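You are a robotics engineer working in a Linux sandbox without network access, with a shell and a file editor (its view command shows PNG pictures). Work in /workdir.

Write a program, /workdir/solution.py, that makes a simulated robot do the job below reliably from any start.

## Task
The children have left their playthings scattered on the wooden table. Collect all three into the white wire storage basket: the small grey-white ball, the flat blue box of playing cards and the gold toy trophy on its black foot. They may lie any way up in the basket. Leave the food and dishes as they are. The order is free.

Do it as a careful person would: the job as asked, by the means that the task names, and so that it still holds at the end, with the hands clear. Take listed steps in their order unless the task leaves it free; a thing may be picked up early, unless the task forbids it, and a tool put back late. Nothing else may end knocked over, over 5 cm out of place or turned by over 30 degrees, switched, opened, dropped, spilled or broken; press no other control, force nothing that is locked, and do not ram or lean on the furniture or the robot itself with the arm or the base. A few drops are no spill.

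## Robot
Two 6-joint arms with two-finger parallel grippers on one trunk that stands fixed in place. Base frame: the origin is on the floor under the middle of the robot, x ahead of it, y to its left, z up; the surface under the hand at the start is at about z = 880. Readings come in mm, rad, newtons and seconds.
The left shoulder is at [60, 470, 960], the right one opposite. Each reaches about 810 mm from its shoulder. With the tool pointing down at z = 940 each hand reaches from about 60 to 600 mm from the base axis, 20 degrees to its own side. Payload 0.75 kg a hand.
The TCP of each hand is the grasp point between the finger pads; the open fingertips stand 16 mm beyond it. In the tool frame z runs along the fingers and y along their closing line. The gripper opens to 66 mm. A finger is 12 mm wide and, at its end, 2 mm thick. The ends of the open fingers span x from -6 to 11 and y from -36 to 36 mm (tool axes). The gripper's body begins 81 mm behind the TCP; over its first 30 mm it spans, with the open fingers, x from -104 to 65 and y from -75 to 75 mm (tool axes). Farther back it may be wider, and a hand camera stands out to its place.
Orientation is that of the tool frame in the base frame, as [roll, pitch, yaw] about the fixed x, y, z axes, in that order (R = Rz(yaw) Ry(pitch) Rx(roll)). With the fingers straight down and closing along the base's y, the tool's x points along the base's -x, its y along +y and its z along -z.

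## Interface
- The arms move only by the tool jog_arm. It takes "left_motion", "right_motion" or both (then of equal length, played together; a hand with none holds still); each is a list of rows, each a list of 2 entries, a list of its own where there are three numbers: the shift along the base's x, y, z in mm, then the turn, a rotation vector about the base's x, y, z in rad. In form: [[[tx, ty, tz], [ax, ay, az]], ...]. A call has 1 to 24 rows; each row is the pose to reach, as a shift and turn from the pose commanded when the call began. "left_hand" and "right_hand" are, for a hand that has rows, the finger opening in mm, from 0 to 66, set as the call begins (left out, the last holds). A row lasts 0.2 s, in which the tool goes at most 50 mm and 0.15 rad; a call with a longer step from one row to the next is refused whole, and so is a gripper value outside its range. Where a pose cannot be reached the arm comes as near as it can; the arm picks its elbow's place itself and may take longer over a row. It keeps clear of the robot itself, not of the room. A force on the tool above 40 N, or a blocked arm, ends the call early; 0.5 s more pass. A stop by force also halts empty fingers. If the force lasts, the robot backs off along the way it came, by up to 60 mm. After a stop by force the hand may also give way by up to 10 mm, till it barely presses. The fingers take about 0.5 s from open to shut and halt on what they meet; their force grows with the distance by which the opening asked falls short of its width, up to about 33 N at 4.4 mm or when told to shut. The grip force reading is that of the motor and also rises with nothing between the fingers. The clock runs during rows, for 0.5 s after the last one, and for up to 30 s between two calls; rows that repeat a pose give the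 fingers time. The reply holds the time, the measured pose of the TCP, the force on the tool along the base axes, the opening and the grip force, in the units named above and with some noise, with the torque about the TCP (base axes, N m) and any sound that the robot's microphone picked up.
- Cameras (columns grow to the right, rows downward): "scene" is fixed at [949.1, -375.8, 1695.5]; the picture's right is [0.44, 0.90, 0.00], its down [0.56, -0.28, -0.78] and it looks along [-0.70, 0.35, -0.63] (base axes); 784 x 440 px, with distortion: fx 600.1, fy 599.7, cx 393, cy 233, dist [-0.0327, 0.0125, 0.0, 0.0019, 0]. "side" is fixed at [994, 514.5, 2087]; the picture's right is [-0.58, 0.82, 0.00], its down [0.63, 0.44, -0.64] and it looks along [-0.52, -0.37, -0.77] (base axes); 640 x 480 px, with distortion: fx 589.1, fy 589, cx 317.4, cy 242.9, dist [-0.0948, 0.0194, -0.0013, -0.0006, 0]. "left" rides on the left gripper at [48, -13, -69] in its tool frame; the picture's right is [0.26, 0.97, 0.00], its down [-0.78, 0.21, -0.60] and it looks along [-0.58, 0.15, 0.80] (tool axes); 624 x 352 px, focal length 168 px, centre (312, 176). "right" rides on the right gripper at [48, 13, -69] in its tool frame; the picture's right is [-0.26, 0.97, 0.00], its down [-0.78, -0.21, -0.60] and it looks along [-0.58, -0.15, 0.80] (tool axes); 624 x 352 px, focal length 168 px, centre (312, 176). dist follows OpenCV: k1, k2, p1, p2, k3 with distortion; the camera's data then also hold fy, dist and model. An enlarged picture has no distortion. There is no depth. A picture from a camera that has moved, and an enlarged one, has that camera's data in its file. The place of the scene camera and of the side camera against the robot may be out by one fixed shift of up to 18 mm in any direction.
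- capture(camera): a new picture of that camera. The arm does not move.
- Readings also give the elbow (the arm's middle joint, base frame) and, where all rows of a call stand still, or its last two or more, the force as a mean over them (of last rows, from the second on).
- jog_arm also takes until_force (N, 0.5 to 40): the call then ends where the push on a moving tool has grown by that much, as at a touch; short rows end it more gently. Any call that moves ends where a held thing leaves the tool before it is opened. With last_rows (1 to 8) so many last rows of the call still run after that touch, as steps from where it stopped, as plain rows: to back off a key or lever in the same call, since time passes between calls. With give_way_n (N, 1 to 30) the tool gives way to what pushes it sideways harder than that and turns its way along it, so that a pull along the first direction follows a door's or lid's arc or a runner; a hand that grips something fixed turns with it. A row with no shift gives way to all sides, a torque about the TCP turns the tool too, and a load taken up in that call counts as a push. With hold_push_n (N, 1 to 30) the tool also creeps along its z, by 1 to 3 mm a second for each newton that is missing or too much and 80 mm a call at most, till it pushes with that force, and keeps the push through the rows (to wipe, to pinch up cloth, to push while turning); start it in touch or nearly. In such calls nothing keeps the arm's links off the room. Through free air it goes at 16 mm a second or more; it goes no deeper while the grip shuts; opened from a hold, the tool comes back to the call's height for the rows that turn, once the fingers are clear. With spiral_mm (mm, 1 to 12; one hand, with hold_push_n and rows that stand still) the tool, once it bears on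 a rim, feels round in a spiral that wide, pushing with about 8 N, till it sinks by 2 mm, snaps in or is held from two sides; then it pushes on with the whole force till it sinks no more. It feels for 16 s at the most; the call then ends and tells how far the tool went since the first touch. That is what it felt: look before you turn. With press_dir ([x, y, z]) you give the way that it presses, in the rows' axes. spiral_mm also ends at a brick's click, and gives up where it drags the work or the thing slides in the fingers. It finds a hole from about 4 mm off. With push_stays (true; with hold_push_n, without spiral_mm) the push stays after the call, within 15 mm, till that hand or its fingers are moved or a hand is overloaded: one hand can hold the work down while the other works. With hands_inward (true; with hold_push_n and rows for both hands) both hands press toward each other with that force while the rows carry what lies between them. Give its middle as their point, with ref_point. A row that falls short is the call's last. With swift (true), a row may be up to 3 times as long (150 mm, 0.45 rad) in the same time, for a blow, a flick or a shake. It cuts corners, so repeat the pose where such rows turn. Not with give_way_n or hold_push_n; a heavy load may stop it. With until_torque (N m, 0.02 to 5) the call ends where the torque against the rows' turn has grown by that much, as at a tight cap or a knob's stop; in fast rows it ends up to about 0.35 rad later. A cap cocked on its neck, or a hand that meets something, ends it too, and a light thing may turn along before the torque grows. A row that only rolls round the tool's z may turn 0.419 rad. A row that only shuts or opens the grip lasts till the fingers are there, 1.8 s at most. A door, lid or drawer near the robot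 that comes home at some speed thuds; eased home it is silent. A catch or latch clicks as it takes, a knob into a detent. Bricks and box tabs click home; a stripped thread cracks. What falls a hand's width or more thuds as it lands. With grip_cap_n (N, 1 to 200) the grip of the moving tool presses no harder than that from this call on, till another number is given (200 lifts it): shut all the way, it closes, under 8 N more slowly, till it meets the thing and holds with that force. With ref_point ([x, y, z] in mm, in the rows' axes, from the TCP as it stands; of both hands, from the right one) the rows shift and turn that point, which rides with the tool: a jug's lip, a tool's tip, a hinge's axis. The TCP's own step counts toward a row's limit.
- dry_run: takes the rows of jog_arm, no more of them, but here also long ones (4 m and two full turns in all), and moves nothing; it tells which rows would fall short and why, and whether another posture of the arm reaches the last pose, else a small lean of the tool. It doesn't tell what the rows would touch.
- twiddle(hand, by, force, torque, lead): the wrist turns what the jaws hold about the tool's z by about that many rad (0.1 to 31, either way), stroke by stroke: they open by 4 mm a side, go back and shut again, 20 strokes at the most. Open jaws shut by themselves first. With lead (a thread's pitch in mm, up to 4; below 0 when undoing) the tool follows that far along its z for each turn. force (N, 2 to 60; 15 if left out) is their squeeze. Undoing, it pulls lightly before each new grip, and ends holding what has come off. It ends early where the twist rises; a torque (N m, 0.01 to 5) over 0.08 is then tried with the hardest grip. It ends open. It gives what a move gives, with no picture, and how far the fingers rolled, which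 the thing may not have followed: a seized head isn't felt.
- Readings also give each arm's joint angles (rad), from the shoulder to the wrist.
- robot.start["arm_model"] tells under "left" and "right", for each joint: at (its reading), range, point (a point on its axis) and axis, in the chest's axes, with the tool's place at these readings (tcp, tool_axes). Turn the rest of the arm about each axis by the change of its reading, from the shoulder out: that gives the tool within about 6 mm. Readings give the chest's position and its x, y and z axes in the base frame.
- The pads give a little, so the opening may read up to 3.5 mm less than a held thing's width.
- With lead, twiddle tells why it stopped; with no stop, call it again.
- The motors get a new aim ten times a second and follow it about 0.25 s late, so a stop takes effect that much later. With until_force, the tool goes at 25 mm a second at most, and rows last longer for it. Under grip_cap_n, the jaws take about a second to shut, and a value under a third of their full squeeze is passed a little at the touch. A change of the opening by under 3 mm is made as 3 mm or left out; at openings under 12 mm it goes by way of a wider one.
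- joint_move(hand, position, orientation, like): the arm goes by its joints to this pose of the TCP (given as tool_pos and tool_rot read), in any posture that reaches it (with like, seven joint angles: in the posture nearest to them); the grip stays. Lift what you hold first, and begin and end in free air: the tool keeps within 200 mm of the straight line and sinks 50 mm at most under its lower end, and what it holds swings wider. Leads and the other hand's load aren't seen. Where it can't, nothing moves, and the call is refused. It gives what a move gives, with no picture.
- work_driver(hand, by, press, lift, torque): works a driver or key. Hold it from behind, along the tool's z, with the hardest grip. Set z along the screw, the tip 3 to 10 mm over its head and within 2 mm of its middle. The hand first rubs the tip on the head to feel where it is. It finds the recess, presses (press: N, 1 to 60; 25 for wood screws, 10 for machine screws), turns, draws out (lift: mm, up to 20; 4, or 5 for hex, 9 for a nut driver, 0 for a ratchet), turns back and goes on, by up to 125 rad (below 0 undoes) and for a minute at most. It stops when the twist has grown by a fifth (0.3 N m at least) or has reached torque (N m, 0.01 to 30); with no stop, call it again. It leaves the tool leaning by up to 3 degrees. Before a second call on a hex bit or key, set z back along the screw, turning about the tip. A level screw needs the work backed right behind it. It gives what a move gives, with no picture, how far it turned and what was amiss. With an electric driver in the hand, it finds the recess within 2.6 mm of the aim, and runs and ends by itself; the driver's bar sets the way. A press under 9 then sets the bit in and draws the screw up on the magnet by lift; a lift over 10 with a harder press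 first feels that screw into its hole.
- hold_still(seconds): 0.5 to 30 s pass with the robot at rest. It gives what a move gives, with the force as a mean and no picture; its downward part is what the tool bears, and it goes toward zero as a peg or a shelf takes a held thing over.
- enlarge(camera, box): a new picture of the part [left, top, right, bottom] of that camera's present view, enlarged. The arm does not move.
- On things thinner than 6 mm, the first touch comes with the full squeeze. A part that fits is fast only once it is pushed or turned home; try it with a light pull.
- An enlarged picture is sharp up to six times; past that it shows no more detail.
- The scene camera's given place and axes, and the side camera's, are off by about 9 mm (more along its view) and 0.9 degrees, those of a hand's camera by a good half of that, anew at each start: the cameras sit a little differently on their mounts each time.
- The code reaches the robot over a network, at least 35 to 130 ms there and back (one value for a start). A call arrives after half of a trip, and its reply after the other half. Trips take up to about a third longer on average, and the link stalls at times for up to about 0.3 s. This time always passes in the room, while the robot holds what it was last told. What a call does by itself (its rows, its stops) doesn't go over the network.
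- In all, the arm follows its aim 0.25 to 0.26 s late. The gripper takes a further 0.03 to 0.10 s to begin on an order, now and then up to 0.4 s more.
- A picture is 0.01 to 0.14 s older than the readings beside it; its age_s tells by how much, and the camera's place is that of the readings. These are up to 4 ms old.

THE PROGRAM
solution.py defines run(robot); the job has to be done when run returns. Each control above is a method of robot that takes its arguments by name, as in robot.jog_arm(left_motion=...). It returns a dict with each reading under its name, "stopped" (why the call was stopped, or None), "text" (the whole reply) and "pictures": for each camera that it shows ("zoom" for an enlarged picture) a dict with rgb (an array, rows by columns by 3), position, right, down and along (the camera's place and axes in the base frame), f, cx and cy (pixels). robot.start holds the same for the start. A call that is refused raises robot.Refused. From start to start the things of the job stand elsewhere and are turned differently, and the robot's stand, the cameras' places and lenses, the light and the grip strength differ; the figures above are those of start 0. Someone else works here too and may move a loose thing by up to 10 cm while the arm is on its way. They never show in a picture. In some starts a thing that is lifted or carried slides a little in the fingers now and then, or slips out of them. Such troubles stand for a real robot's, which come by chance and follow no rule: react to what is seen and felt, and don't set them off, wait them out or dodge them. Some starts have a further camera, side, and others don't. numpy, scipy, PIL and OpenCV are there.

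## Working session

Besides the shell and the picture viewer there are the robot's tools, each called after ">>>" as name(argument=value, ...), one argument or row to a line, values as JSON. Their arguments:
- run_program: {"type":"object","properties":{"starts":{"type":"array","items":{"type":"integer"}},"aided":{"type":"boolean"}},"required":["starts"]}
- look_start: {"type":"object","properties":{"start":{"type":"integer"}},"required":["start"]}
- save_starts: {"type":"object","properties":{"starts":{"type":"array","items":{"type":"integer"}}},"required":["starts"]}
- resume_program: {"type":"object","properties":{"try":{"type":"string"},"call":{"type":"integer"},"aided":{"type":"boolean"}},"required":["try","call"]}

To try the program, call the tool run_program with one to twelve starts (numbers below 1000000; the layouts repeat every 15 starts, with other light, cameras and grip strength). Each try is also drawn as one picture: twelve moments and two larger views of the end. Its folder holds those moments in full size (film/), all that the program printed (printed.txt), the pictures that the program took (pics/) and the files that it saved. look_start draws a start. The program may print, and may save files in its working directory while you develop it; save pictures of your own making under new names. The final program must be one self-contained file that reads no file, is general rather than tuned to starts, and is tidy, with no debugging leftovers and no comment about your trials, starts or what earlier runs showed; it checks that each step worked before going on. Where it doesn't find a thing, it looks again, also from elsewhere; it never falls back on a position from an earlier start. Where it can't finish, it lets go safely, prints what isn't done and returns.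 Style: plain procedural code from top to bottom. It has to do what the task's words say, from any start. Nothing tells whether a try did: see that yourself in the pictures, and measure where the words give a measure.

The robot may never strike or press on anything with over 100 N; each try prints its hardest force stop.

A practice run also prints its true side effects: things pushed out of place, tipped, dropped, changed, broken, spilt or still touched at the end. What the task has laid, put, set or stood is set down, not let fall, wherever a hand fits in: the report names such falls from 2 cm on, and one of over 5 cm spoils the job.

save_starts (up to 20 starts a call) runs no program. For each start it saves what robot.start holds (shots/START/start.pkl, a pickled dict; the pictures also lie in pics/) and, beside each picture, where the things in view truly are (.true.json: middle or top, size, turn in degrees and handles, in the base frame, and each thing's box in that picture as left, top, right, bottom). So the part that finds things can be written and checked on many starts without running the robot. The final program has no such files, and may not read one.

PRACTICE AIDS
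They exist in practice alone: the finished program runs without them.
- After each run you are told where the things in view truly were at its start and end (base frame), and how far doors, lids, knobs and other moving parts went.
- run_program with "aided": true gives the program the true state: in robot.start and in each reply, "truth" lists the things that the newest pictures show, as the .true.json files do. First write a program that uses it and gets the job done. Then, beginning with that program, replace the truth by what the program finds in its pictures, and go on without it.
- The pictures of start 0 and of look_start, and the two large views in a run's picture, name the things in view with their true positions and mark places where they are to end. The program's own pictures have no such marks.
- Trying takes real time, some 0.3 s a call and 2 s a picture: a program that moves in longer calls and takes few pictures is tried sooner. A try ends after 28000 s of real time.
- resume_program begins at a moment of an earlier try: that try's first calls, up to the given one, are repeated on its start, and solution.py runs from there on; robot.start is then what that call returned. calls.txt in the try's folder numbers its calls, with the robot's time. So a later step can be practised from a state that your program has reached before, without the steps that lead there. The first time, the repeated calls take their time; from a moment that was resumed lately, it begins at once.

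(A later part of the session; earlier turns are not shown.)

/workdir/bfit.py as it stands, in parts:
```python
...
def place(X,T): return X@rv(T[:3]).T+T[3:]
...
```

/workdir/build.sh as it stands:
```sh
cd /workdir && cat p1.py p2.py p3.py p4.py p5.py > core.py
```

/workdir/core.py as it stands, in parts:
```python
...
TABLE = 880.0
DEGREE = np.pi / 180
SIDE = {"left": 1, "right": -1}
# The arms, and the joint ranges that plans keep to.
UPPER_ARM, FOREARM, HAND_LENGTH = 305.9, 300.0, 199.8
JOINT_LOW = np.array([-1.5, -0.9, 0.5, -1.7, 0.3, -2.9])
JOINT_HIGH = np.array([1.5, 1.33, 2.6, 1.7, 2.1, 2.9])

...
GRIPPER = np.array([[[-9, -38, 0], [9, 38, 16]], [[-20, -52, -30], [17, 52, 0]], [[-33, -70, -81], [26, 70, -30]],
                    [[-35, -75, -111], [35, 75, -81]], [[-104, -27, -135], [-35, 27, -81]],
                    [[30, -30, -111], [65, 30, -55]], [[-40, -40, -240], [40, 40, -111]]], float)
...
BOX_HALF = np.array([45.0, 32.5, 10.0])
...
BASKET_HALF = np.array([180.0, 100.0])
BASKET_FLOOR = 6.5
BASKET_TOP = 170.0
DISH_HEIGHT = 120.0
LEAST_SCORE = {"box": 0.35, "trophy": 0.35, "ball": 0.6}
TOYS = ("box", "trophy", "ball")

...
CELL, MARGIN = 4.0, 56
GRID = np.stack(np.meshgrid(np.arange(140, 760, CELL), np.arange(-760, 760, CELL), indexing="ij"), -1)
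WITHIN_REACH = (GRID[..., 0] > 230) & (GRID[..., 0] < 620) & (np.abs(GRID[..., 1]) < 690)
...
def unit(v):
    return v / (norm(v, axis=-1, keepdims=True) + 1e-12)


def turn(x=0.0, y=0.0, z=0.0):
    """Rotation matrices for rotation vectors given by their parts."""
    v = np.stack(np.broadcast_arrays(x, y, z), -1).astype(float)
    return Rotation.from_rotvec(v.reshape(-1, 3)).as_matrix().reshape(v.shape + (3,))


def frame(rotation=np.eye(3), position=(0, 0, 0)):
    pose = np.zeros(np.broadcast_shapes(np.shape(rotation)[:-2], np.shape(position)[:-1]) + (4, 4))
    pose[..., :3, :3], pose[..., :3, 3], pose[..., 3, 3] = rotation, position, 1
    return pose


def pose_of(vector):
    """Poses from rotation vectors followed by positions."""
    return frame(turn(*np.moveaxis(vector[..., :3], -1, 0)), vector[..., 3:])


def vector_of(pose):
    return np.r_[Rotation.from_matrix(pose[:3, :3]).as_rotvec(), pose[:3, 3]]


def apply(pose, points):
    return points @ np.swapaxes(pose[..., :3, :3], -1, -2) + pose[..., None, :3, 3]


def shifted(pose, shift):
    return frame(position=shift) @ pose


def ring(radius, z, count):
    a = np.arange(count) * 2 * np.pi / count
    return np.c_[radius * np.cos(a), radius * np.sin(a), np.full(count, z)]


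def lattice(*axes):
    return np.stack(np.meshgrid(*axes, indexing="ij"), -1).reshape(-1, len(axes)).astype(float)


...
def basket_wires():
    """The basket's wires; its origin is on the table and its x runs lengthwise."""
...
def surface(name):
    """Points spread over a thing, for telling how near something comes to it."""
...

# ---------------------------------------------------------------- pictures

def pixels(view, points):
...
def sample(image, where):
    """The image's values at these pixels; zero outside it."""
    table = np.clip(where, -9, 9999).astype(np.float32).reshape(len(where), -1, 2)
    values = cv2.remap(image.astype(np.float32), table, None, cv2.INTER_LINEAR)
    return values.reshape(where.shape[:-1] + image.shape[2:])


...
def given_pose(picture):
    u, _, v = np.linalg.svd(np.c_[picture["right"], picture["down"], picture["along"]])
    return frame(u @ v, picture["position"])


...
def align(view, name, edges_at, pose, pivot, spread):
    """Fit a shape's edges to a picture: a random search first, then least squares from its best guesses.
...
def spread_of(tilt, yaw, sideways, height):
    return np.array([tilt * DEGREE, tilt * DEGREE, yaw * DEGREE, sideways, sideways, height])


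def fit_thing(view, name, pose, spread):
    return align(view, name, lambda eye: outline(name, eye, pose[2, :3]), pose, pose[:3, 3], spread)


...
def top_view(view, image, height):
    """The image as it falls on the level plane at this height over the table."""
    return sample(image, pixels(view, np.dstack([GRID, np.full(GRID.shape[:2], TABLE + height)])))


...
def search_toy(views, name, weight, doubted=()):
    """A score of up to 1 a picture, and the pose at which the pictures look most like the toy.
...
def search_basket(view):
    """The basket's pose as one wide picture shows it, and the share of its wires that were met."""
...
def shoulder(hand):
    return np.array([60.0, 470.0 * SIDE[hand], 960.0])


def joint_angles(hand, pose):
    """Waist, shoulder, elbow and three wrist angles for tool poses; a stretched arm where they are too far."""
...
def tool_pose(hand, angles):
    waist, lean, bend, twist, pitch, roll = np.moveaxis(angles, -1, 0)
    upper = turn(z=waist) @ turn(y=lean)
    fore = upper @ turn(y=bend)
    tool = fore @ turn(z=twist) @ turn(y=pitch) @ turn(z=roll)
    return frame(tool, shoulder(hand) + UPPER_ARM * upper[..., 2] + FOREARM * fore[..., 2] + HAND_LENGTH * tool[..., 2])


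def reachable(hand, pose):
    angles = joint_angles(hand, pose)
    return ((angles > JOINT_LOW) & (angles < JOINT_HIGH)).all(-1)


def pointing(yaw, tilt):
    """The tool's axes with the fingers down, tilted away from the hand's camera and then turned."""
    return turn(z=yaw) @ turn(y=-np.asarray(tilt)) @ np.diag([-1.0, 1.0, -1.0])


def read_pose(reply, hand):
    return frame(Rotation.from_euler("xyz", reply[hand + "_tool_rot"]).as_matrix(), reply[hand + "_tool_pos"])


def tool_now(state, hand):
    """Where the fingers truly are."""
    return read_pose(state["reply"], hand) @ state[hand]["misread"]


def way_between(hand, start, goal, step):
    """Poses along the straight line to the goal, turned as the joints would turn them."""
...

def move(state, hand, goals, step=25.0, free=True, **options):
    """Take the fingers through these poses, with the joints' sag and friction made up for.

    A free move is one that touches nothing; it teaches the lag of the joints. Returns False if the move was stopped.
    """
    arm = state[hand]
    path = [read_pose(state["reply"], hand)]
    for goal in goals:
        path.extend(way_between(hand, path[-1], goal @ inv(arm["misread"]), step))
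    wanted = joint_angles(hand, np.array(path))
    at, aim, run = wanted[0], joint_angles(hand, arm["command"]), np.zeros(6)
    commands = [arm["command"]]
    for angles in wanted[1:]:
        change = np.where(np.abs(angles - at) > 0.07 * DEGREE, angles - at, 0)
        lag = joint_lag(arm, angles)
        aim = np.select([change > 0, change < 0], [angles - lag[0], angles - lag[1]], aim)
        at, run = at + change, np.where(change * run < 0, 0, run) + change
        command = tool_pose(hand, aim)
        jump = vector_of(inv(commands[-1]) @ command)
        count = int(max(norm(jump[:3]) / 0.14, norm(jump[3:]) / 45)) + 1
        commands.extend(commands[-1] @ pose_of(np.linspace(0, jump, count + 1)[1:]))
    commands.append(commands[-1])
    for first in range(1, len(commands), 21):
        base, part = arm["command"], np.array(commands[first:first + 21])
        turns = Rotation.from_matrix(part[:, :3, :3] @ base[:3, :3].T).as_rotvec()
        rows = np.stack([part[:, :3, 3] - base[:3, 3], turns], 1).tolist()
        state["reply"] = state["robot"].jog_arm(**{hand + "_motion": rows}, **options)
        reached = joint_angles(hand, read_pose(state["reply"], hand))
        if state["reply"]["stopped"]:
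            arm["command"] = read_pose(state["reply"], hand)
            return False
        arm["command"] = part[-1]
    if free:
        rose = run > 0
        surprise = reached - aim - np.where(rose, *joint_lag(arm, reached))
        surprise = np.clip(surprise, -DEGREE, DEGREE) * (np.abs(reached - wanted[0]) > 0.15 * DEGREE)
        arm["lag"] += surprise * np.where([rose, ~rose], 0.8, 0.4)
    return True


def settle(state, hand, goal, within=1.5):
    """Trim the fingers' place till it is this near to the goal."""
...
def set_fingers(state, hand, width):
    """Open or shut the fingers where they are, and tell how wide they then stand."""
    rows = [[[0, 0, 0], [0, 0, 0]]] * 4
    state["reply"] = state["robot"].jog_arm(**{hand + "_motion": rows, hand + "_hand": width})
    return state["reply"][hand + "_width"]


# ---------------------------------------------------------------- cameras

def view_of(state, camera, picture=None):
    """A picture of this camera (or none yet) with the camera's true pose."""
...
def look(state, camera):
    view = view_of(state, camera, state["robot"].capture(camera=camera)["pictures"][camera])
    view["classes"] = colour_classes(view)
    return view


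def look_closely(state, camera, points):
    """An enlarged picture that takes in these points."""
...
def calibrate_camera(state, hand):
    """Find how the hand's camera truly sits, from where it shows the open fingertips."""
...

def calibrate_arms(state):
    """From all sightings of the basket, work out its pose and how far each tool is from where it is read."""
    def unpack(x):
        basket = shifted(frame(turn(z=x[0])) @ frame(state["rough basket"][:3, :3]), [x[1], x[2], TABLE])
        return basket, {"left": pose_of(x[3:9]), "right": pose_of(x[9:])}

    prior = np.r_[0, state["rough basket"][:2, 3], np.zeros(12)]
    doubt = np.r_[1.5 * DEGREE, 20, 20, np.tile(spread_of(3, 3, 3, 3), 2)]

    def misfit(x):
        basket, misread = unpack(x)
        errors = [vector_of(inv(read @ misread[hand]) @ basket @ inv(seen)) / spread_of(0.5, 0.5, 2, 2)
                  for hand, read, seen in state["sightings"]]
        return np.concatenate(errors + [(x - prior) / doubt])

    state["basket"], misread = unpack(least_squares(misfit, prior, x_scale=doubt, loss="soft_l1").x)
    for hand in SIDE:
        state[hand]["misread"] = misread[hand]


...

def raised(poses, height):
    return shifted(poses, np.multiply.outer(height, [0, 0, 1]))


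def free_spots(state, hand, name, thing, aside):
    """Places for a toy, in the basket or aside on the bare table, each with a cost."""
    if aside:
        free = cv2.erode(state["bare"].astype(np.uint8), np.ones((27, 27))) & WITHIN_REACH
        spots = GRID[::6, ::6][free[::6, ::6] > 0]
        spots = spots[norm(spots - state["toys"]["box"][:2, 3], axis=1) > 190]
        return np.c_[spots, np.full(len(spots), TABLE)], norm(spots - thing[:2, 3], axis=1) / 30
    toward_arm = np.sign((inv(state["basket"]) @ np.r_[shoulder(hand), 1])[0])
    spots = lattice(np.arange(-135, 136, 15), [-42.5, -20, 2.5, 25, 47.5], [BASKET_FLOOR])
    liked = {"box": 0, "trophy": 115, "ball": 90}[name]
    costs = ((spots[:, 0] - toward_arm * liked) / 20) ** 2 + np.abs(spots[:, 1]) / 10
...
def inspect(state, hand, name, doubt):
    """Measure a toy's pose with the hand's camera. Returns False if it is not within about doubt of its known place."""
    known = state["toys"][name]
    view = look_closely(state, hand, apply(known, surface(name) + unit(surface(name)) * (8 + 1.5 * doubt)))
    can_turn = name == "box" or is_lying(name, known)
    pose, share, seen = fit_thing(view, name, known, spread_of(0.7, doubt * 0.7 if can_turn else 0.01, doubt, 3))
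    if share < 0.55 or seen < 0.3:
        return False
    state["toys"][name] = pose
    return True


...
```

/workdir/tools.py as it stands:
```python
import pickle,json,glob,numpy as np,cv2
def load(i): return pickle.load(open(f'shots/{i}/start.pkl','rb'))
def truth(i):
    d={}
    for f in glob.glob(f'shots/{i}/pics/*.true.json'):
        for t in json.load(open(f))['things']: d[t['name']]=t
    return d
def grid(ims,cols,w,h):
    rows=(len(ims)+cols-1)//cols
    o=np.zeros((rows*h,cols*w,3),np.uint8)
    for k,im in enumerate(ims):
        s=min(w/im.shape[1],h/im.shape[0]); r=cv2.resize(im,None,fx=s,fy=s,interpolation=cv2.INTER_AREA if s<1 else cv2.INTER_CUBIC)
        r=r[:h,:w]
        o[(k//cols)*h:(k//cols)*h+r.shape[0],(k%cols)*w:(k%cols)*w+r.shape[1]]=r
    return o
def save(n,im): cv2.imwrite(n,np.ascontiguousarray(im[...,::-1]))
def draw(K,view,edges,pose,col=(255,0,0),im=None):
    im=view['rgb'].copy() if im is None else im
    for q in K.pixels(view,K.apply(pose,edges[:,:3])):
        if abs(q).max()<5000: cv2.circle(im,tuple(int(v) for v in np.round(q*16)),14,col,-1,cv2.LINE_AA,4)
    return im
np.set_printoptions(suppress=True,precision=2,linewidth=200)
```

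```bash
cd /workdir && mkdir -p old && cp p?.py old/ && python3 - <<'E'
import re
def sub(f,a,b):
    s=open(f).read(); assert s.count(a)==1,(f,a,s.count(a)); open(f,'w').write(s.replace(a,b))
# ---- p1
sub('p1.py','[[-104, -27, -135], [-35, 27, -81]]','[[-107, -27, -135], [-35, 27, -81]]')
sub('p1.py','''UPPER_ARM, FOREARM, HAND_LENGTH = 305.9, 300.0, 199.8
''','''UPPER_ARM, FOREARM, HAND_LENGTH = 305.9, 300.0, 199.8
PAD_MIDDLE = np.array([3.3, 0.0, 0.5])
''')
sub('p1.py','''DISH_HEIGHT = 120.0
''','''DISH_HEIGHT = 120.0
CARRY_HEIGHT = BASKET_TOP + 20
''')
sub('p1.py','''def ring(''','''def raised(poses, height):
    return shifted(poses, np.multiply.outer(height, [0, 0, 1]))


def backed_off(poses, distance):
    return poses @ frame(position=np.multiply.outer(distance, [0, 0, -1]))


def heading(pose):
    """The turn about the vertical, as told by the pose's y axis."""
    return np.arctan2(-pose[0, 1], pose[1, 1])


def ring(''')
# ---- p3
sub('p3.py','''def tool_now(state, hand):
    """Where the fingers truly are."""
    return read_pose(state["reply"], hand) @ state[hand]["misread"]
''','''def read_angles(state, hand):
    return joint_angles(hand, read_pose(state["reply"], hand))


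def tool_now(state, hand):
    """Where the fingers truly are: each joint stands off its reading by a fixed angle."""
    return tool_pose(hand, read_angles(state, hand) + state[hand]["offsets"]) @ state[hand]["pads"]
''')
sub('p3.py','''    path = [read_pose(state["reply"], hand)]
    for goal in goals:
        path.extend(way_between(hand, path[-1], goal @ inv(arm["misread"]), step))
    wanted = joint_angles(hand, np.array(path))
''','''    path = [tool_now(state, hand)]
    for goal in goals:
        path.extend(way_between(hand, path[-1], goal, step))
    wanted = joint_angles(hand, np.array(path) @ inv(arm["pads"])) - arm["offsets"]
''')
sub('p3.py','def move(state, hand, goals, step=25.0, free=True, **options):','def move(state, hand, goals, step=25.0, free=True):')
sub('p3.py','''        state["reply"] = state["robot"].jog_arm(**{hand + "_motion": rows}, **options)
        reached = joint_angles(hand, read_pose(state["reply"], hand))
''','''        try:
            state["reply"] = state["robot"].jog_arm(**{hand + "_motion": rows})
        except state["robot"].Refused:
            return False
''')
sub('p3.py','''        rose = run > 0
''','''        rose, reached = run > 0, read_angles(state, hand)
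''')
sub('p3.py','''    return state["reply"][hand + "_width"]
''','''    return state["reply"][hand + "_width"]


def holds(state, hand):
    return 10 < state["reply"][hand + "_width"] < 65
''')
s=open('p3.py').read(); i=s.index('def calibrate_arms')
s=s[:i]+'''def calibrate_arms(state, rough, sightings):
    """From sightings of the basket, work out its pose and how far each joint stands off its reading."""
    def unpack(x):
        arms = {hand: (part[:6], shifted(pose_of(part[6:]), PAD_MIDDLE)) for hand, part in zip(SIDE, np.split(x[3:], 2))}
        return rough @ frame(turn(z=x[0]), [x[1], x[2], 0]), arms

    doubt = np.r_[np.array([1, 0.6, 0.7, 2.5, 2.5, 2.5]) * DEGREE, spread_of(0.3, 0.3, 0.7, 0.7)]
    doubt = np.r_[1.5 * DEGREE, 15, 15, doubt, doubt]

    def misfit(x):
        basket, arms = unpack(x)
        errors = [vector_of(inv(tool_pose(hand, angles + arms[hand][0]) @ arms[hand][1]) @ basket @ inv(seen))
                  for hand, angles, seen in sightings]
        return np.r_[np.ravel(errors / spread_of(0.2, 0.2, 1, 1)), x / doubt]

    state["basket"], arms = unpack(least_squares(misfit, 0 * doubt, x_scale=doubt, loss="soft_l1").x)
    for hand in SIDE:
        state[hand]["offsets"], state[hand]["pads"] = arms[hand]
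'''
open('p3.py','w').write(s)
E
cat > p4.py <<'E'


# ---------------------------------------------------------------- what is where

def rest(name, pose):
    """How a toy rests: "usual", "over" (a box on a narrow face, a trophy on its side) or "leaning"."""
    up = np.abs(pose[2, :3])
    if name == "ball" or up[2] > 0.98:
        return "usual"
    return "over" if (up[2] < 0.3 if name == "trophy" else up.max() > 0.98) else "leaning"


def basket_cells(state):
    return (np.abs((GRID - state["basket"][:2, 3]) @ state["basket"][:2, :2]) < BASKET_HALF).all(-1)


def in_basket(state, pose):
    return bool((np.abs((inv(state["basket"]) @ pose)[:2, 3]) < BASKET_HALF).all())


def table_cells(state):
    """The table's top: all that lies between the parts that were seen bare."""
    bare = cv2.morphologyEx(state["bare"].astype(np.uint8), cv2.MORPH_OPEN, np.ones((7, 7)))
    if not bare.any():
        return WITHIN_REACH
    return cv2.fillConvexPoly(bare, cv2.convexHull(cv2.findNonZero(bare)), 1) > 0


def obstacles(state, *leaving_out):
    """Points on the basket and on the toys."""
    things = dict(state["toys"], basket=state["basket"])
    return np.concatenate([apply(pose, surface(name)) for name, pose in things.items()
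                           if pose is not None and name not in leaving_out])


def dishes(state):
    """Points over the parts of the table that no camera has seen bare and that no known thing explains."""
    covered = ~state["bare"] & (np.cumsum(state["bare"], 0) > 10) & (GRID[..., 0] < 700)
    for name, pose in state["toys"].items():
        if pose is not None:
            covered &= norm(GRID - pose[:2, 3], axis=-1) > (65 if rest(name, pose) == "usual" else 100)
    covered &= cv2.dilate(basket_cells(state).astype(np.uint8), np.ones((11, 11))) == 0
    covered = cv2.morphologyEx(covered.astype(np.uint8), cv2.MORPH_OPEN, np.ones((6, 6)))
    places = GRID[::4, ::4][(covered - cv2.erode(covered, np.ones((11, 11))))[::4, ::4] > 0]
    return np.concatenate([np.c_[places, np.full(len(places), TABLE + z)] for z in np.linspace(20, DISH_HEIGHT, 4)])


# ---------------------------------------------------------------- planning

def clearance(poses, points):
    """The least distance of the gripper at these poses from the points and, but for its fingers, from the table."""
    poses = np.reshape(poses, (-1, 4, 4))
    middle, half = GRIPPER.mean(1), np.ptp(GRIPPER, axis=1) / 2
    over_table = apply(poses, middle[2:])[..., 2] - np.abs(poses[:, 2, :3]) @ half[2:].T - TABLE
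    local = apply(inv(poses), points).reshape(-1, 3)
    gaps = np.abs(local[(np.abs(local - [-20, 0, -110]) < [125, 115, 170]).all(1), None] - middle) - half
    distances = norm(np.maximum(gaps, 0), axis=-1) + np.minimum(gaps.max(-1), 0)
    return min(distances.min(initial=40), over_table.min())


def spacing(points, others, most=40):
    near = others[norm(others - points.mean(0), axis=1) < 90 + most]
    return norm(points[:, None] - near, axis=-1).min(initial=most)


def crowding(gap, least=4):
    """The cost of passing at this distance."""
    return max(20 - gap, 0) ** 2 / 8 if gap > least else np.inf


def strain(hand, poses):
    """The cost of the arm's posture, without bound where it cannot be taken."""
    angles = joint_angles(hand, poses)
    cost = 2 * angles[..., 3] ** 2 + 0.4 * angles[..., 5] ** 2 + 100 * np.maximum(0.8 - angles[..., 2], 0) ** 2
    return np.where(reachable(hand, poses), cost, np.inf)


def cheapest(state, costs, further_cost):
    """The least total cost and its index; the further cost is worked out only for those that could still win.

    After setbacks the costs are shaken a little, so that another way is tried.
    """
    costs = costs + np.random.default_rng(state["setbacks"]).random(len(costs)) * 2 * min(state["setbacks"], 4)
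    best = (np.inf, None)
    for index in np.argsort(costs)[:2000]:
        if costs[index] >= best[0] - 1:
            break
        total = costs[index] + further_cost(index)
        if total < best[0]:
            best = (total, index)
    return best


def basket_spots(state, hand, name, thing):
    """Places for a toy on the basket's floor or, at a higher cost, on the box that lies there."""
    spots = lattice(np.arange(-135, 136, 15), [-42.5, -20, 2.5, 25, 47.5], [BASKET_FLOOR, BASKET_FLOOR + 2 * BOX_HALF[2]])
    toward_arm = np.sign((inv(state["basket"]) @ np.r_[shoulder(hand), 1])[0])
    liked = {"box": 0, "trophy": 115, "ball": 90}[name]
    costs = ((spots[:, 0] - toward_arm * liked) / 25) ** 2 + np.abs(spots[:, 1]) / 10
    if name == "trophy" and rest(name, thing) == "usual":
        costs += 40 * np.isin(spots[:, 1], [-20, 25])  # Its foot stands best on two wires of the floor.
    spots, box = apply(state["basket"], spots), state["toys"]["box"]
    stacked = spots[:, 2] > TABLE + BASKET_FLOOR + 1
    if name != "box" and box is not None and rest("box", box) == "usual":
        costs += stacked * np.where(norm(spots - box[:3, 3], axis=1) < 90, 25, np.inf)
    else:
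        costs[stacked] = np.inf
    return spots[costs < 70], costs[costs < 70], stacked[costs < 70]


def plan_release(state, hand, name, tool, thing):
    """How to set down a toy that rests like this in the tool: the cost, and the tool's poses over the place and at it."""
    spots, spot_costs, stacked = basket_spots(state, hand, name, thing)
    upright = name == "trophy" and rest(name, thing) == "usual"
    tilts = [0] if upright else [-30, -15, 0, 15, 30] if name == "ball" else [-22, -12, 0, 12, 22]
    sways = [0, 10, 20] if upright else [0]
    spot, yaw, tilt, slant, sway = lattice(range(len(spots)), np.arange(0, 360, 15), tilts, [0, 0.6, 1.2], sways).T
    spot, grip, skin = spot.astype(int), inv(tool) @ thing, surface(name)

    def resting(tilt):
        things = frame(turn(z=heading(state["basket"]) + yaw * DEGREE) @ turn(y=-tilt * DEGREE)
                       @ turn(z=-heading(tool)) @ thing[:3, :3], spots[spot])
        return raised(things, -(things[:, 2, :3] @ skin.T).min(1)) @ inv(grip)

    lows = resting(tilt)
    lean, rise = lows[:, :2, 2] / lows[:, 2, 2:3], TABLE + CARRY_HEIGHT - spots[spot, 2]
    highs = resting(tilt + sway * np.sign(-tool[2, 0]))
    highs = shifted(highs, np.c_[lean * (slant * rise)[:, None] + 1.2 * unit(lean) * sway[:, None], rise])
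    costs = spot_costs[spot] + strain(hand, lows) + strain(hand, highs) + 2 * slant + sway / 3
    costs += np.abs(tilt) * (0.02 if name == "ball" else 0.7) + 20 * (lows[:, 2, 2] + 0.92) ** 2
    costs[np.abs(lows[:, :3, 1] @ state["basket"][:3, 0]) > 0.8] += 10  # The gripper is long along its x.
    others, beside_box = obstacles(state, name), obstacles(state, name, "box")

    def further_cost(i):
        in_the_way = beside_box if stacked[spot[i]] else others
        cost = crowding(clearance(lows[i], others)) + crowding(spacing(apply(lows[i] @ grip, skin), in_the_way), 13)
        if np.isfinite(cost):
            way = way_between(hand, highs[i], lows[i], 35)
            gap = min(spacing(apply(pose @ grip, skin), in_the_way) for pose in way)
            cost = crowding(clearance(way, others)) + crowding(gap, 13)
        return cost

    cost, best = cheapest(state, costs, further_cost)
    return (cost, None, None) if best is None else (cost, highs[best], lows[best])


def grasp_choices(name, thing):
    """Tool poses at which the toy can be held, and their costs."""
    level, tilts, lie = frame(position=thing[:3, 3]), np.arange(-40, 51, 10), rest(name, thing)
    if lie == "leaning" and name == "box":
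        return np.zeros((0, 4, 4)), np.zeros(0)
    if lie == "usual" and name == "box":
        yaw, tilt, along = lattice([0, 180], tilts, [-12, 0, 12]).T
        tools = frame(pointing(yaw * DEGREE, tilt * DEGREE))
        tips = np.c_[along, 0 * along, 3 + 5.5 * np.abs(np.sin(tilt * DEGREE)) - BOX_HALF[2]]
        tools[:, :3, 3] = tips - 16 * tools[:, :3, 2] + 7 * tools[:, :3, 2] * [1, 0, 0]
        return thing @ tools, np.abs(along) / 2 + ((tilt - 15) / 15) ** 2
    if lie == "usual":
        yaw, tilt = lattice(np.arange(0, 360, 15), tilts).T
        return level @ frame(pointing(yaw * DEGREE, tilt * DEGREE), [0, 0, 57 * (name == "trophy")]), (tilt / 20) ** 2
    # A toy that has fallen over is taken with the fingers closing along its z, or across it at the trophy's stem.
    along_z = np.arctan2(-thing[0, 2], thing[1, 2])
    yaw, tilt = lattice([0, 180], tilts).T
    tools, costs = level @ frame(pointing(along_z + yaw * DEGREE, tilt * DEGREE)), ((tilt - 10) / 15) ** 2
    if name == "box":
        return raised(tools, np.abs(thing[2, :3]) @ BOX_HALF - 20), costs
    foot = backed_off(shifted(tools, -62 * thing[:3, 2]), 30)
    stem = level @ frame(pointing(along_z + (yaw + 90) * DEGREE, tilt * DEGREE), -15 * thing[:3, 2])
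    rolled = [stem @ frame(turn(*(roll * DEGREE * thing[:3, 2] @ stem[:, :3, :3]).T)) for roll in (-20, 20)]
    return np.concatenate([stem, *rolled, foot]), np.concatenate([costs, costs + 6, costs + 6, costs + 20])


def way_in(name, thing, grasp, side):
    """The tool's poses from just over the toy to the grasp.

    The flat box is hardly narrower than the open fingers. So the finger on this side goes down first and nudges the
    box along; that leaves just enough room for the other finger.
    """
    if name != "box" or rest(name, thing) != "usual":
        return np.array([raised(backed_off(grasp, 25), 33), grasp])
    outward = side * grasp[:3, 1]
    tip = apply(grasp, np.array([[0, 33 * side, 16]]))[0]
    rolled = shifted(frame(turn(*(10 * DEGREE * np.cross([0, 0, 1], outward)))), tip) @ shifted(grasp, -tip)
    return np.array([shifted(pose, out * outward + [0, 0, up]) for pose, out, up in
                     ((rolled, 4, 30), (rolled, 4, 10), (rolled, -4, 10), (grasp, -7, 9), (grasp, -8, 0))])


def way_up(tool):
    """The tool's poses as it lifts a toy: a tilted tool also draws back, away from what made it tilt."""
    back = -tool[:3, 2] * [1, 1, 0] * (tool[2, 2] > -0.9)
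    return np.array([shifted(tool, back * min(height, 60) + [0, 0, height]) for height in (25, 60, 120, CARRY_HEIGHT)])


def plan_grasp(state, hand, name):
    """The best grasp from which the toy can also be set down: its cost, its tool pose and the finger that leads."""
    thing = state["toys"][name]
    grasps, costs = grasp_choices(name, thing)
    costs = np.where(reachable(hand, backed_off(grasps, 110)), costs + strain(hand, grasps), np.inf)
    sides = [-1, 1] if name == "box" else [1]
    others, clutter = obstacles(state, name), dishes(state)
    release_costs = {}

    def further_cost(i):
        grasp, side = grasps[i // len(sides)], sides[i % len(sides)]
        poses = np.r_[way_in(name, thing, grasp, side), backed_off(grasp, [70, 110]), way_up(grasp)]
        cost = crowding(clearance(poses, others)) + crowding(clearance(poses, clutter), -np.inf) / 4
        cost += strain(hand, poses[-1]) / 2
        kind = tuple(grasp[2].round(1))
        if np.isfinite(cost) and kind not in release_costs:
            release_costs[kind] = plan_release(state, hand, name, grasp, thing)[0]
        return cost + release_costs.get(kind, 0) / 2

    cost, best = cheapest(state, np.repeat(costs, len(sides)), further_cost)
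    return (cost, None, None) if best is None else (cost, grasps[best // len(sides)], sides[best % len(sides)])


def plan_slide(state, hand, name):
    """How to slide a toy into the open with the shut fingers on its top: the cost, the tool's pose there and the shift."""
    skin = apply(state["toys"][name], surface(name))
    highest = skin[skin[:, 2] > skin[:, 2].max() - 4]
    top = highest.mean(0) if name == "box" else highest[0]
    others, clutter = obstacles(state, name), dishes(state)
    inland = cv2.distanceTransform(table_cells(state).astype(np.uint8), cv2.DIST_L2, 3) * CELL
    shifts = np.r_[ring(45, 0, 16), ring(80, 0, 16)]
    room = np.array([spacing(skin + shift, np.r_[others, clutter], 80) for shift in shifts])
    tightest = np.array([min(spacing(skin + part * shift, others) for part in (0.25, 0.5, 0.75)) for shift in shifts])
    to_edge = sample(inland, ((top + shifts)[:, :2] - GRID[0, 0])[:, ::-1] / CELL)
    usable = (tightest >= min(spacing(skin, others), 15)) & (to_edge > 45)
    index, yaw, tilt = lattice(range(len(shifts)), np.arange(0, 360, 15), np.arange(-40, 41, 10)).T
    index, tools = index.astype(int), backed_off(frame(pointing(yaw * DEGREE, tilt * DEGREE), top), 16)
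    costs = np.where(usable, 80 - room + norm(shifts, axis=1) / 8, np.inf)[index] + (tilt / 20) ** 2
    costs += strain(hand, tools) + strain(hand, shifted(tools, shifts[index])) + strain(hand, backed_off(tools, 110)) / 4

    def further_cost(i):
        poses = np.r_[backed_off(tools[i], [0, 40, 80, 110]), shifted(tools[i], np.outer([0.5, 1], shifts[index[i]]))]
        return crowding(clearance(poses, others)) + crowding(clearance(poses, clutter), -np.inf) / 4

    cost, best = cheapest(state, costs, further_cost)
    return (cost, None, None) if best is None else (cost, tools[best], shifts[index[best]])


def plan_vantage(state, hand, target):
    """A pose over everything on the table from which the hand's camera has the target in clear view, or None."""
    yaw, tilt, height = lattice(np.arange(-120, 121, 30), np.arange(0, 61, 10), [1110, 1160]).T
    poses = frame(pointing(yaw * DEGREE, tilt * DEGREE), target)
    poses = backed_off(poses, (height - target[2]) / np.cos(tilt * DEGREE))
    best = cheapest(state, strain(hand, poses) + (tilt / 15) ** 2 + (1160 - height) / 50, lambda i: 0)[1]
    return None if best is None else poses[best]


def plan_sighting(state, hand, roll):
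    """A pose with about this roll of the wrist from which the hand's camera shows much of the basket."""
    x, y, yaw, tilt = lattice([-90, -30, 30], [100, 180, 260], np.arange(0, 360, 20), [-15, 0, 15, 30]).T
    poses = frame(pointing(yaw * DEGREE, tilt * DEGREE), state["basket"][:3, 3] + np.c_[x, y * SIDE[hand], 0 * x + 250])
    view, wires = view_of(state, hand), apply(state["basket"], basket_wires()[::8, :3])
    where = pixels(view, apply(tool_now(state, hand) @ inv(poses), wires))
    costs = strain(hand, poses) + 8 * np.abs(joint_angles(hand, poses)[:, 5] - roll) - 25 * sample(view["clear"], where).mean(1)
    return poses[costs.argmin()]
E
cat > p5.py <<'E'


# ---------------------------------------------------------------- finding things

def levelled(basket):
    return frame(turn(z=heading(basket)), [*basket[:2, 3], TABLE])


def quality(fit):
    return fit[1] * fit[2]


def hands_for(place):
    return sorted(SIDE, key=lambda hand: norm(place - shoulder(hand)))


def travel(state, hand, goal):
    """Take an empty hand to the goal: straight where that is clear, else up over everything, across and down."""
    start, height = tool_now(state, hand), TABLE + BASKET_TOP + 45
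    stops = [raised(pose, height - pose[2, 3]) for pose in (start, goal) if pose[2, 3] < height]
    if stops and clearance(way_between(hand, start, goal, 25), np.r_[obstacles(state), dishes(state)]) > 18:
        stops = []
    return move(state, hand, stops + [goal])


def go_home(state, hand):
    """Take the hand clear of everything, to where its camera overlooks its side of the table."""
    home = frame(pointing(-0.15 * SIDE[hand], 0.3), [300, 390 * SIDE[hand], 1190])
    for _ in range(3):
        if norm(tool_now(state, hand)[:3, 3] - home[:3, 3]) < 30:
            break
        travel(state, hand, home)


def calibrate(state):
    """Bring both arms and all cameras into agreement, with the basket as the common mark. Returns False if that fails."""
    marks = {camera: search_basket(look(state, camera)) for camera in state["fixed"]}
    witness = max(marks, key=lambda camera: quality(marks[camera]))
    found = marks[witness]
    if quality(found) < 0.4:
        found = max((search_basket(look(state, hand)) for hand in SIDE), key=quality)
    if quality(found) < 0.3:
        return False
    state["basket"] = rough = levelled(found[0])
    sightings = []
    for hand in SIDE:
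        seated, earlier = calibrate_camera(state, hand), len(sightings)
        for roll in np.array([-1.8, 1.8, 0.0]) * SIDE[hand]:
            travel(state, hand, plan_sighting(state, hand, roll))
            seated = seated or calibrate_camera(state, hand)
            view, tool = look(state, hand), tool_now(state, hand)
            spread = spread_of(3, 3, 14, 6) if len(sightings) == earlier else spread_of(2, 2, 7, 6)
            basket, share, seen = align(view, "basket", lambda eye: basket_wires(), state["basket"], tool[:3, 3], spread)
            if seated and share > 0.45 and seen > 0.3:
                sightings.append((hand, read_angles(state, hand), inv(tool) @ basket))
                calibrate_arms(state, rough, sightings)
        go_home(state, hand)
        if len(sightings) < earlier + 2:
            return False
    views = {camera: look(state, camera) for camera in marks}
    fits = {camera: fit_thing(views[camera], "basket", marks[camera][0], spread_of(0.3, 1, 5, 2)) for camera in marks}
    if quality(fits[witness]) < 0.6 * quality(marks[witness]) or norm((fits[witness][0] - marks[witness][0])[:3, 3]) > 8:
        return False
    for camera, view in views.items():
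        fit = fit_thing(view, "basket", state["basket"], spread_of(1, 1, 18, 10))
        if quality(fit) > 0.4:
            state["fixed"][camera] = state["basket"] @ inv(fit[0]) @ view["pose"]
    return True


def follow_basket(state, views):
    """Note where the basket now stands. Returns True if it has been moved."""
    views = views[:len(state["fixed"])]
    fit = max((fit_thing(view, "basket", state["basket"], spread_of(0.1, 1, 4, 1)) for view in views), key=quality)
    if quality(fit) < 0.6:
        fit = max([fit] + [search_basket(view) for view in views], key=quality)
    change = inv(state["basket"]) @ levelled(fit[0])
    moved = quality(fit) > 0.4 and norm(change[:2, 3]) + BASKET_HALF[0] * abs(change[1, 0]) > 10
    if moved:
        state["basket"] = levelled(fit[0])
    return moved


def locate(state, views, name, weight):
    """The toy's pose as the pictures show it, or None. A pose that was measured closely is kept while it still fits."""
    measured = state["measured"].get(name)
    if measured is not None:
        weight = weight * np.where(norm(GRID - measured[:2, 3], axis=-1) < 20, 1.4, 1)
    score, pose = search_toy(views, name, weight, state["doubted"][name])
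    if score < LEAST_SCORE[name]:
        return None
    pose = raised(pose, BASKET_FLOOR * in_basket(state, pose))
    return measured if measured is not None and norm((pose - measured)[:3, 3]) < 24 else pose


def survey(state, thorough):
    """Look with every camera, if thorough also from several places, and note where everything is."""
    views = [look(state, camera) for camera in [*state["fixed"], *SIDE]]
    follow_basket(state, views)
    for hand in SIDE if thorough else ():
        for y in (100, 330, 560):
            vantage = plan_vantage(state, hand, np.array([450, y * SIDE[hand], TABLE]))
            if vantage is not None and travel(state, hand, vantage):
                views.append(look(state, hand))
        go_home(state, hand)
    for view in views:
        if view["classes"]:
            state["bare"] |= top_view(view, view["classes"]["wood"], 0) > 0.5
    weight = np.maximum(table_cells(state) * np.where(WITHIN_REACH, 1, 0.6 * thorough), basket_cells(state))
    for name in TOYS:
        state["toys"][name] = locate(state, views, name, weight)


def basket_changed(state, held):
    """Look whether the basket, or a toy in it, has been moved, and note where to."""
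    views = [look(state, camera) for camera in [*state["fixed"], *SIDE]]
    inside = [name for name, pose in state["toys"].items() if name != held and pose is not None and in_basket(state, pose)]
    changed = follow_basket(state, views)
    for name in inside:
        pose = locate(state, views, name, basket_cells(state))
        if pose is not None and norm((pose - state["toys"][name])[:2, 3]) > 24:
            state["toys"][name], changed = pose, True
    return changed


def measure(state, hand, name, doubt, tilt=1.0):
    """Measure a toy's pose with the hand's camera. Returns False if it is not within about doubt of its known place."""
    known = state["toys"][name]
    view = look_closely(state, hand, apply(known, surface(name) + unit(surface(name)) * (8 + 1.5 * doubt)))
    can_turn = name == "box" or rest(name, known) != "usual"
    spread = spread_of(tilt, doubt * 0.7 if can_turn else 0.01, doubt, 2 + tilt)
    pose, share, seen = fit_thing(view, name, known, spread)
    if share < 0.6 or seen < 0.3:
        return False
    state["toys"][name] = state["measured"][name] = pose
    return True


def confirm(state, name):
    """Look at a toy from close by. Returns the hand that has measured it, or None if it is not there."""
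    known = state["toys"][name]
    for hand in hands_for(known[:3, 3]):
        vantage = plan_vantage(state, hand, known[:3, 3])
        if vantage is None:
            continue
        if travel(state, hand, vantage) and (measure(state, hand, name, 9) or measure(state, hand, name, 14, 14)):
            return hand
        break
    state["measured"].pop(name, None)
    state["doubted"][name].append(known)
    return None


# ---------------------------------------------------------------- handling

def pick(state, hand, name, grasp, side):
    """Close in on the toy, measuring it again on the way, and grip it. Returns False, with the hand clear, if that fails."""
    hold = inv(state["toys"][name]) @ grasp
    if not travel(state, hand, backed_off(grasp, 110)) or not measure(state, hand, name, 5):
        return False
    for _ in range(3):
        hover = way_in(name, state["toys"][name], state["toys"][name] @ hold, side)[0]
        if not move(state, hand, [raised(hover, 15), hover], 15) or not measure(state, hand, name, 4):
            break
        thing = state["toys"][name]
        way = way_in(name, thing, thing @ hold, side)
        if norm((way[0] - tool_now(state, hand))[:3, 3]) > 6:
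            continue
        if settle(state, hand, way[0]) and move(state, hand, way[1:], 4, free=False) and short_of(state, hand, way[-1]) < 7:
            set_fingers(state, hand, 0)
            if holds(state, hand):
                state["toys"][name] = shifted(thing, (way[-1] - thing @ hold)[:3, 3])
                return True
            set_fingers(state, hand, 66)
        move(state, hand, [raised(tool_now(state, hand), 25)], 8)
        break
    move(state, hand, [backed_off(grasp, 110)], 15)
    return False


def short_of(state, hand, goal):
    """How far over the goal the fingers have stayed."""
    return tool_now(state, hand)[2, 3] - goal[2, 3]


def carry(state, hand, goals, step=18.0):
    return holds(state, hand) and move(state, hand, goals, step) and holds(state, hand)


def set_down(state, hand, low):
    """Lower the held toy step by step till it rests, let it go and lift the fingers off it."""
    for pose in way_between(hand, tool_now(state, hand), low, 14):
        if not move(state, hand, [pose], 5, free=False) or short_of(state, hand, pose) > 7:
            break
    set_fingers(state, hand, 66)
    released = tool_now(state, hand)
    move(state, hand, [raised(released, 22)], 6)
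    return released


def put(state, hand, name):
    """Carry the toy that has just been gripped into the basket; where it finds no way in, put it back."""
    tool, thing = tool_now(state, hand), state["toys"][name]
    rise = way_up(tool)
    state["measured"].pop(name)
    if carry(state, hand, rise[:1], 6) and carry(state, hand, rise[1:]):
        for _ in range(4):
            _, high, low = plan_release(state, hand, name, tool, thing)
            if high is None:
                break
            if carry(state, hand, [high]) and not basket_changed(state, name):
                way = way_between(hand, high, low, 10)
                near = way[way[:, 2, 3] > low[2, 3] + 35][-1]
                if carry(state, hand, [near], 12) and short_of(state, hand, near) < 10 and not basket_changed(state, name):
                    state["toys"][name] = set_down(state, hand, low) @ inv(tool) @ thing
                    move(state, hand, [way[len(way) // 2]], 15)
                    measure(state, hand, name, 6, 4)
                    move(state, hand, [high], 18)
                    return True
                move(state, hand, [high], 15)
            if not holds(state, hand):
                break
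            state["setbacks"] += 1
    if holds(state, hand):
        rise = rise[rise[:, 2, 3] < tool_now(state, hand)[2, 3] + 40]
        if carry(state, hand, rise[::-1]):
            set_down(state, hand, tool)
    if not holds(state, hand):
        set_fingers(state, hand, 66)
    return False


def slide(state, hand, name, tool, shift):
    """Press the shut fingers lightly on the toy and draw it into the open."""
    touch = inv(state["toys"][name]) @ tool
    if not travel(state, hand, backed_off(tool, 110)):
        return
    if move(state, hand, [backed_off(tool, 40)], 15) and measure(state, hand, name, 5):
        tool = shifted(tool, (state["toys"][name] @ touch - tool)[:3, 3])
        set_fingers(state, hand, 0)
        if move(state, hand, [raised(tool, 12)], 8):
            move(state, hand, [raised(tool, -6), shifted(raised(tool, -6), shift)], 5, free=False)
        move(state, hand, [backed_off(tool_now(state, hand), 40)], 8)
        set_fingers(state, hand, 66)
    move(state, hand, [backed_off(tool_now(state, hand), 70)], 15)


def collect(state, name):
    """One attempt at a toy that lies outside the basket. Where no hand can take it, it is slid to where one can."""
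    hands = hands_for(state["toys"][name][:3, 3])
    for planner in (plan_grasp, plan_slide):
        for hand in hands:
            _, tool, how = planner(state, hand, name)
            if tool is None:
                continue
            go_home(state, "left" if hand == "right" else "right")
            if planner is plan_grasp:
                return pick(state, hand, name, tool, how) and put(state, hand, name)
            slide(state, hand, name, tool, how)
            return False
    return False


# ---------------------------------------------------------------- the job

def new_state(robot):
    state = {"robot": robot, "reply": robot.start, "bare": np.zeros(GRID.shape[:2], bool), "setbacks": 0,
             "toys": dict.fromkeys(TOYS), "measured": {}, "doubted": {name: [] for name in TOYS}}
    pictures = robot.start["pictures"]
    state["fixed"] = {camera: given_pose(picture) for camera, picture in pictures.items() if camera not in SIDE}
    for hand in SIDE:
        tool = read_pose(robot.start, hand)
        state[hand] = {"command": tool, "lag": np.zeros((2, 6)), "offsets": np.zeros(6), "pads": frame(position=PAD_MIDDLE),
                       "camera": inv(tool) @ given_pose(pictures[hand])}
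    return state


def is_collected(state, name):
    """Whether the latest survey shows the toy in the basket, just where a close look has shown it."""
    pose = state["toys"][name]
    return pose is not None and pose is state["measured"].get(name) and in_basket(state, pose)


def run(robot):
    state = new_state(robot)
    for _ in range(3):
        if calibrate(state):
            break
        for hand in SIDE:
            go_home(state, hand)
    else:
        print("Not done: the basket could not be located, so no toy has been moved.")
        return

    attempts, lost = dict.fromkeys(TOYS, 0), False
    while True:
        survey(state, lost)
        left = [name for name in TOYS if not is_collected(state, name)]
        worth_trying = [name for name in left if attempts[name] < 7]
        if not worth_trying:
            break
        name = min(worth_trying, key=lambda name: attempts[name] // 5)
        attempts[name] += 1
        lost = state["toys"][name] is None or confirm(state, name) is None
        done = not lost and (in_basket(state, state["toys"][name]) or collect(state, name))
        state["setbacks"] = 0 if done else state["setbacks"] + 1
        for hand in SIDE:
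            go_home(state, hand)
    print("Not done: not seen in the basket: " + ", ".join(left) if left else "All three toys are in the basket.")
E
sh build.sh
cat > tmp/t4.py <<'E'
import sys,time; sys.path.insert(0,'/workdir')
from tools import *
import core as K
from multiprocessing import Pool
def desc(T): return f"({T[0,3]:.0f},{T[1,3]:.0f},{T[2,3]:.0f} y{np.degrees(K.heading(T)):.0f} t{np.degrees(np.arcsin(-T[2,0])):.0f})"
def state(i):
    t=truth(i); P=lambda n,d=0:K.frame(K.turn(z=np.radians(t[n]['yaw']+d)),t[n]['centre'])
    s={'setbacks':0,'toys':{'box':P('playing card box',90),'trophy':P('trophy'),'ball':P('dryer ball')},'basket':K.shifted(P('freezer basket',90),[0,0,-85])}
    s['bare']=(K.GRID[...,0]>290)&(K.GRID[...,0]<555)&(abs(K.GRID[...,1])<650); return s
def job(i):
    s=state(i); out=[]; t0=time.time()
    for n in K.TOYS:
        h='right' if n=='ball' else 'left'
        c,g,side=K.plan_grasp(s,h,n)
        if g is None:
            c,T,sh=K.plan_slide(s,h,n); out.append(f'{n} NONE slide {c:.0f} {T is not None and desc(T)} {sh}')
            if T is None: continue
            s['toys'][n]=K.shifted(s['toys'][n],sh); c,g,side=K.plan_grasp(s,h,n)
            if g is None: continue
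        c2,hi,lo=K.plan_release(s,h,n,g,s['toys'][n]); s['toys'][n]=lo@np.linalg.inv(g)@s['toys'][n]
        out.append(f"{n[:2]} {c:.0f} {desc(g)[-9:]}>{c2:.0f} {desc(lo)[-9:]} u{(np.linalg.inv(s['basket'])@s['toys'][n])[:2,3].round()} b{K.joint_angles(h,hi)[2]:.2f}")
    return ' | '.join([str(i),f'{time.time()-t0:.0f}s',*out])
if __name__=='__main__':
    with Pool(2) as p: print('\n'.join(p.map(job,range(15))))
E
OMP_NUM_THREADS=1 python3 tmp/t4.py
```

```text
0 | 15s | bo 3 y-96 t20)>1 y-84 t20) u[15.  2.] b0.82 | tr 15 y-15 t20)>27 y-54 t20) u[90.  2.] b0.83 | ba 17 y30 t-10)>34  y51 t20) u[-60. -20.] b0.91
1 | 8s | box NONE slide 50 (366,210,912 y180 t-40) [ 31.82 -31.82   0.  ] | bo 42 y-29 t10)>33 y-60 t32) u[-30.  25.] b0.57 | tr 16 120 t-30)>24 y90 t-30) u[-120.    2.] b0.70 | ba 3 -90 t-10)>1 8 y60 t5) u[75.  2.] b0.82
2 | 16s | bo 6 -154 t20)>3 y-90 t20) u[-0.  2.] b0.76 | tr 16  y-0 t20)>30 y-45 t20) u[-75.   2.] b0.83 | ba 18 y30 t-10)>35  y45 t20) u[60. 25.] b0.79
3 | 26s | bo 4 y-67 t20)>5 y-78 t20) u[-30.   2.] b0.73 | tr 16 y-15 t20)>31 y-63 t20) u[-105.    3.] b0.72 | ball NONE slide 6 (387,-482,959 y-0 t-0) [41.57 17.22  0.  ]
4 | 28s | bo 2 y-18 t20)>3 y-81 t20) u[0. 2.] b0.80 | tr 17 y-15 t30)>29 y-51 t30) u[75.  2.] b0.81 | ball NONE slide 6 (345,-418,959 y15 t-0) [31.82 31.82  0.  ]
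5 | 18s | bo 5 y-51 t30)>4 y-90 t30) u[-15.   2.] b0.68 | tr 17 y-30 t20)>32 y-45 t20) u[-90.   2.] b0.84 | ba 17 -60 t-20)>30  y75 t10) u[60.  2.] b0.71
6 | 16s | bo 11 y-90 t30)>15 y-60 t30) u[-15.  25.] b0.61 | tr 18 y-45 t30)>31 y-45 t30) u[-90.   2.] b0.87 | ba 14  y15 t-0)>28  y90 t15) u[ 60. -20.] b0.77
7 | 9s | bo 15 -152 t-0)>24 y-90 t22) u[-30.   2.] b0.61 | tr 13 180 t-20)>15 y90 t-20) u[-120.    2.] b0.64 | ba 1  y15 t10)>2  y75 t10) u[75.  2.] b0.80
8 | 17s | bo 36  y93 t20)>1 y-81 t20) u[15.  2.] b0.75 | tr 16  y-0 t30)>27 y-36 t30) u[90.  2.] b0.78 | ba 17  y30 t20)>32  y54 t20) u[-60. -20.] b0.81
9 | 16s | bo 1  y34 t10)>1 y-66 t10) u[-15.   2.] b0.76 | tr 14  y-0 t20)>26 y-51 t20) u[-90.   2.] b0.77 | ba 18  y30 t20)>33  y54 t20) u[60. 25.] b0.81
10 | 17s | bo 4 y-77 t20)>6 y-91 t20) u[30.  2.] b0.71 | tr 16 y-30 t30)>28 y-46 t30) u[90.  2.] b0.71 | ba 28 y105 t50)>30  y89 t20) u[-45.   2.] b0.94
11 | 17s | bo 2 y-16 t30)>3 y-90 t30) u[0. 3.] b0.86 | tr 17 y-15 t30)>29 y-45 t30) u[-75.   2.] b0.82 | ba 16 y30 t-10)>31  y75 t20) u[60.  3.] b0.83
12 | 18s | bo 6 y-73 t30)>5 y-90 t30) u[15.  3.] b0.78 | tr 20 y-30 t20)>37 y-45 t20) u[-60.   3.] b0.75 | ba 18  y30 t10)>36  y45 t25) u[60. 25.] b0.79
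13 | 17s | bo 2  y31 t20)>3 y-90 t20) u[0. 2.] b0.76 | tr 18 y-60 t30)>29 y-45 t30) u[-75.   2.] b0.70 | ba 20  y30 t30)>36  y60 t30) u[45. 25.] b0.89
14 | 16s | bo 5  y14 t10)>2 y-85 t10) u[-15.   2.] b0.78 | tr 15  y-0 t20)>28 y-55 t20) u[-90.   3.] b0.82 | ba 16 y15 t-10)>31  y65 t20) u[60.  2.] b0.72/workdir/core.py:735: RuntimeWarning: invalid value encountered in multiply
  costs += stacked * np.where(norm(spots - box[:3, 3], axis=1) < 90, 25, np.inf)
/workdir/core.py:735: RuntimeWarning: invalid value encountered in multiply
  costs += stacked * np.where(norm(spots - box[:3, 3], axis=1) < 90, 25, np.inf)
```

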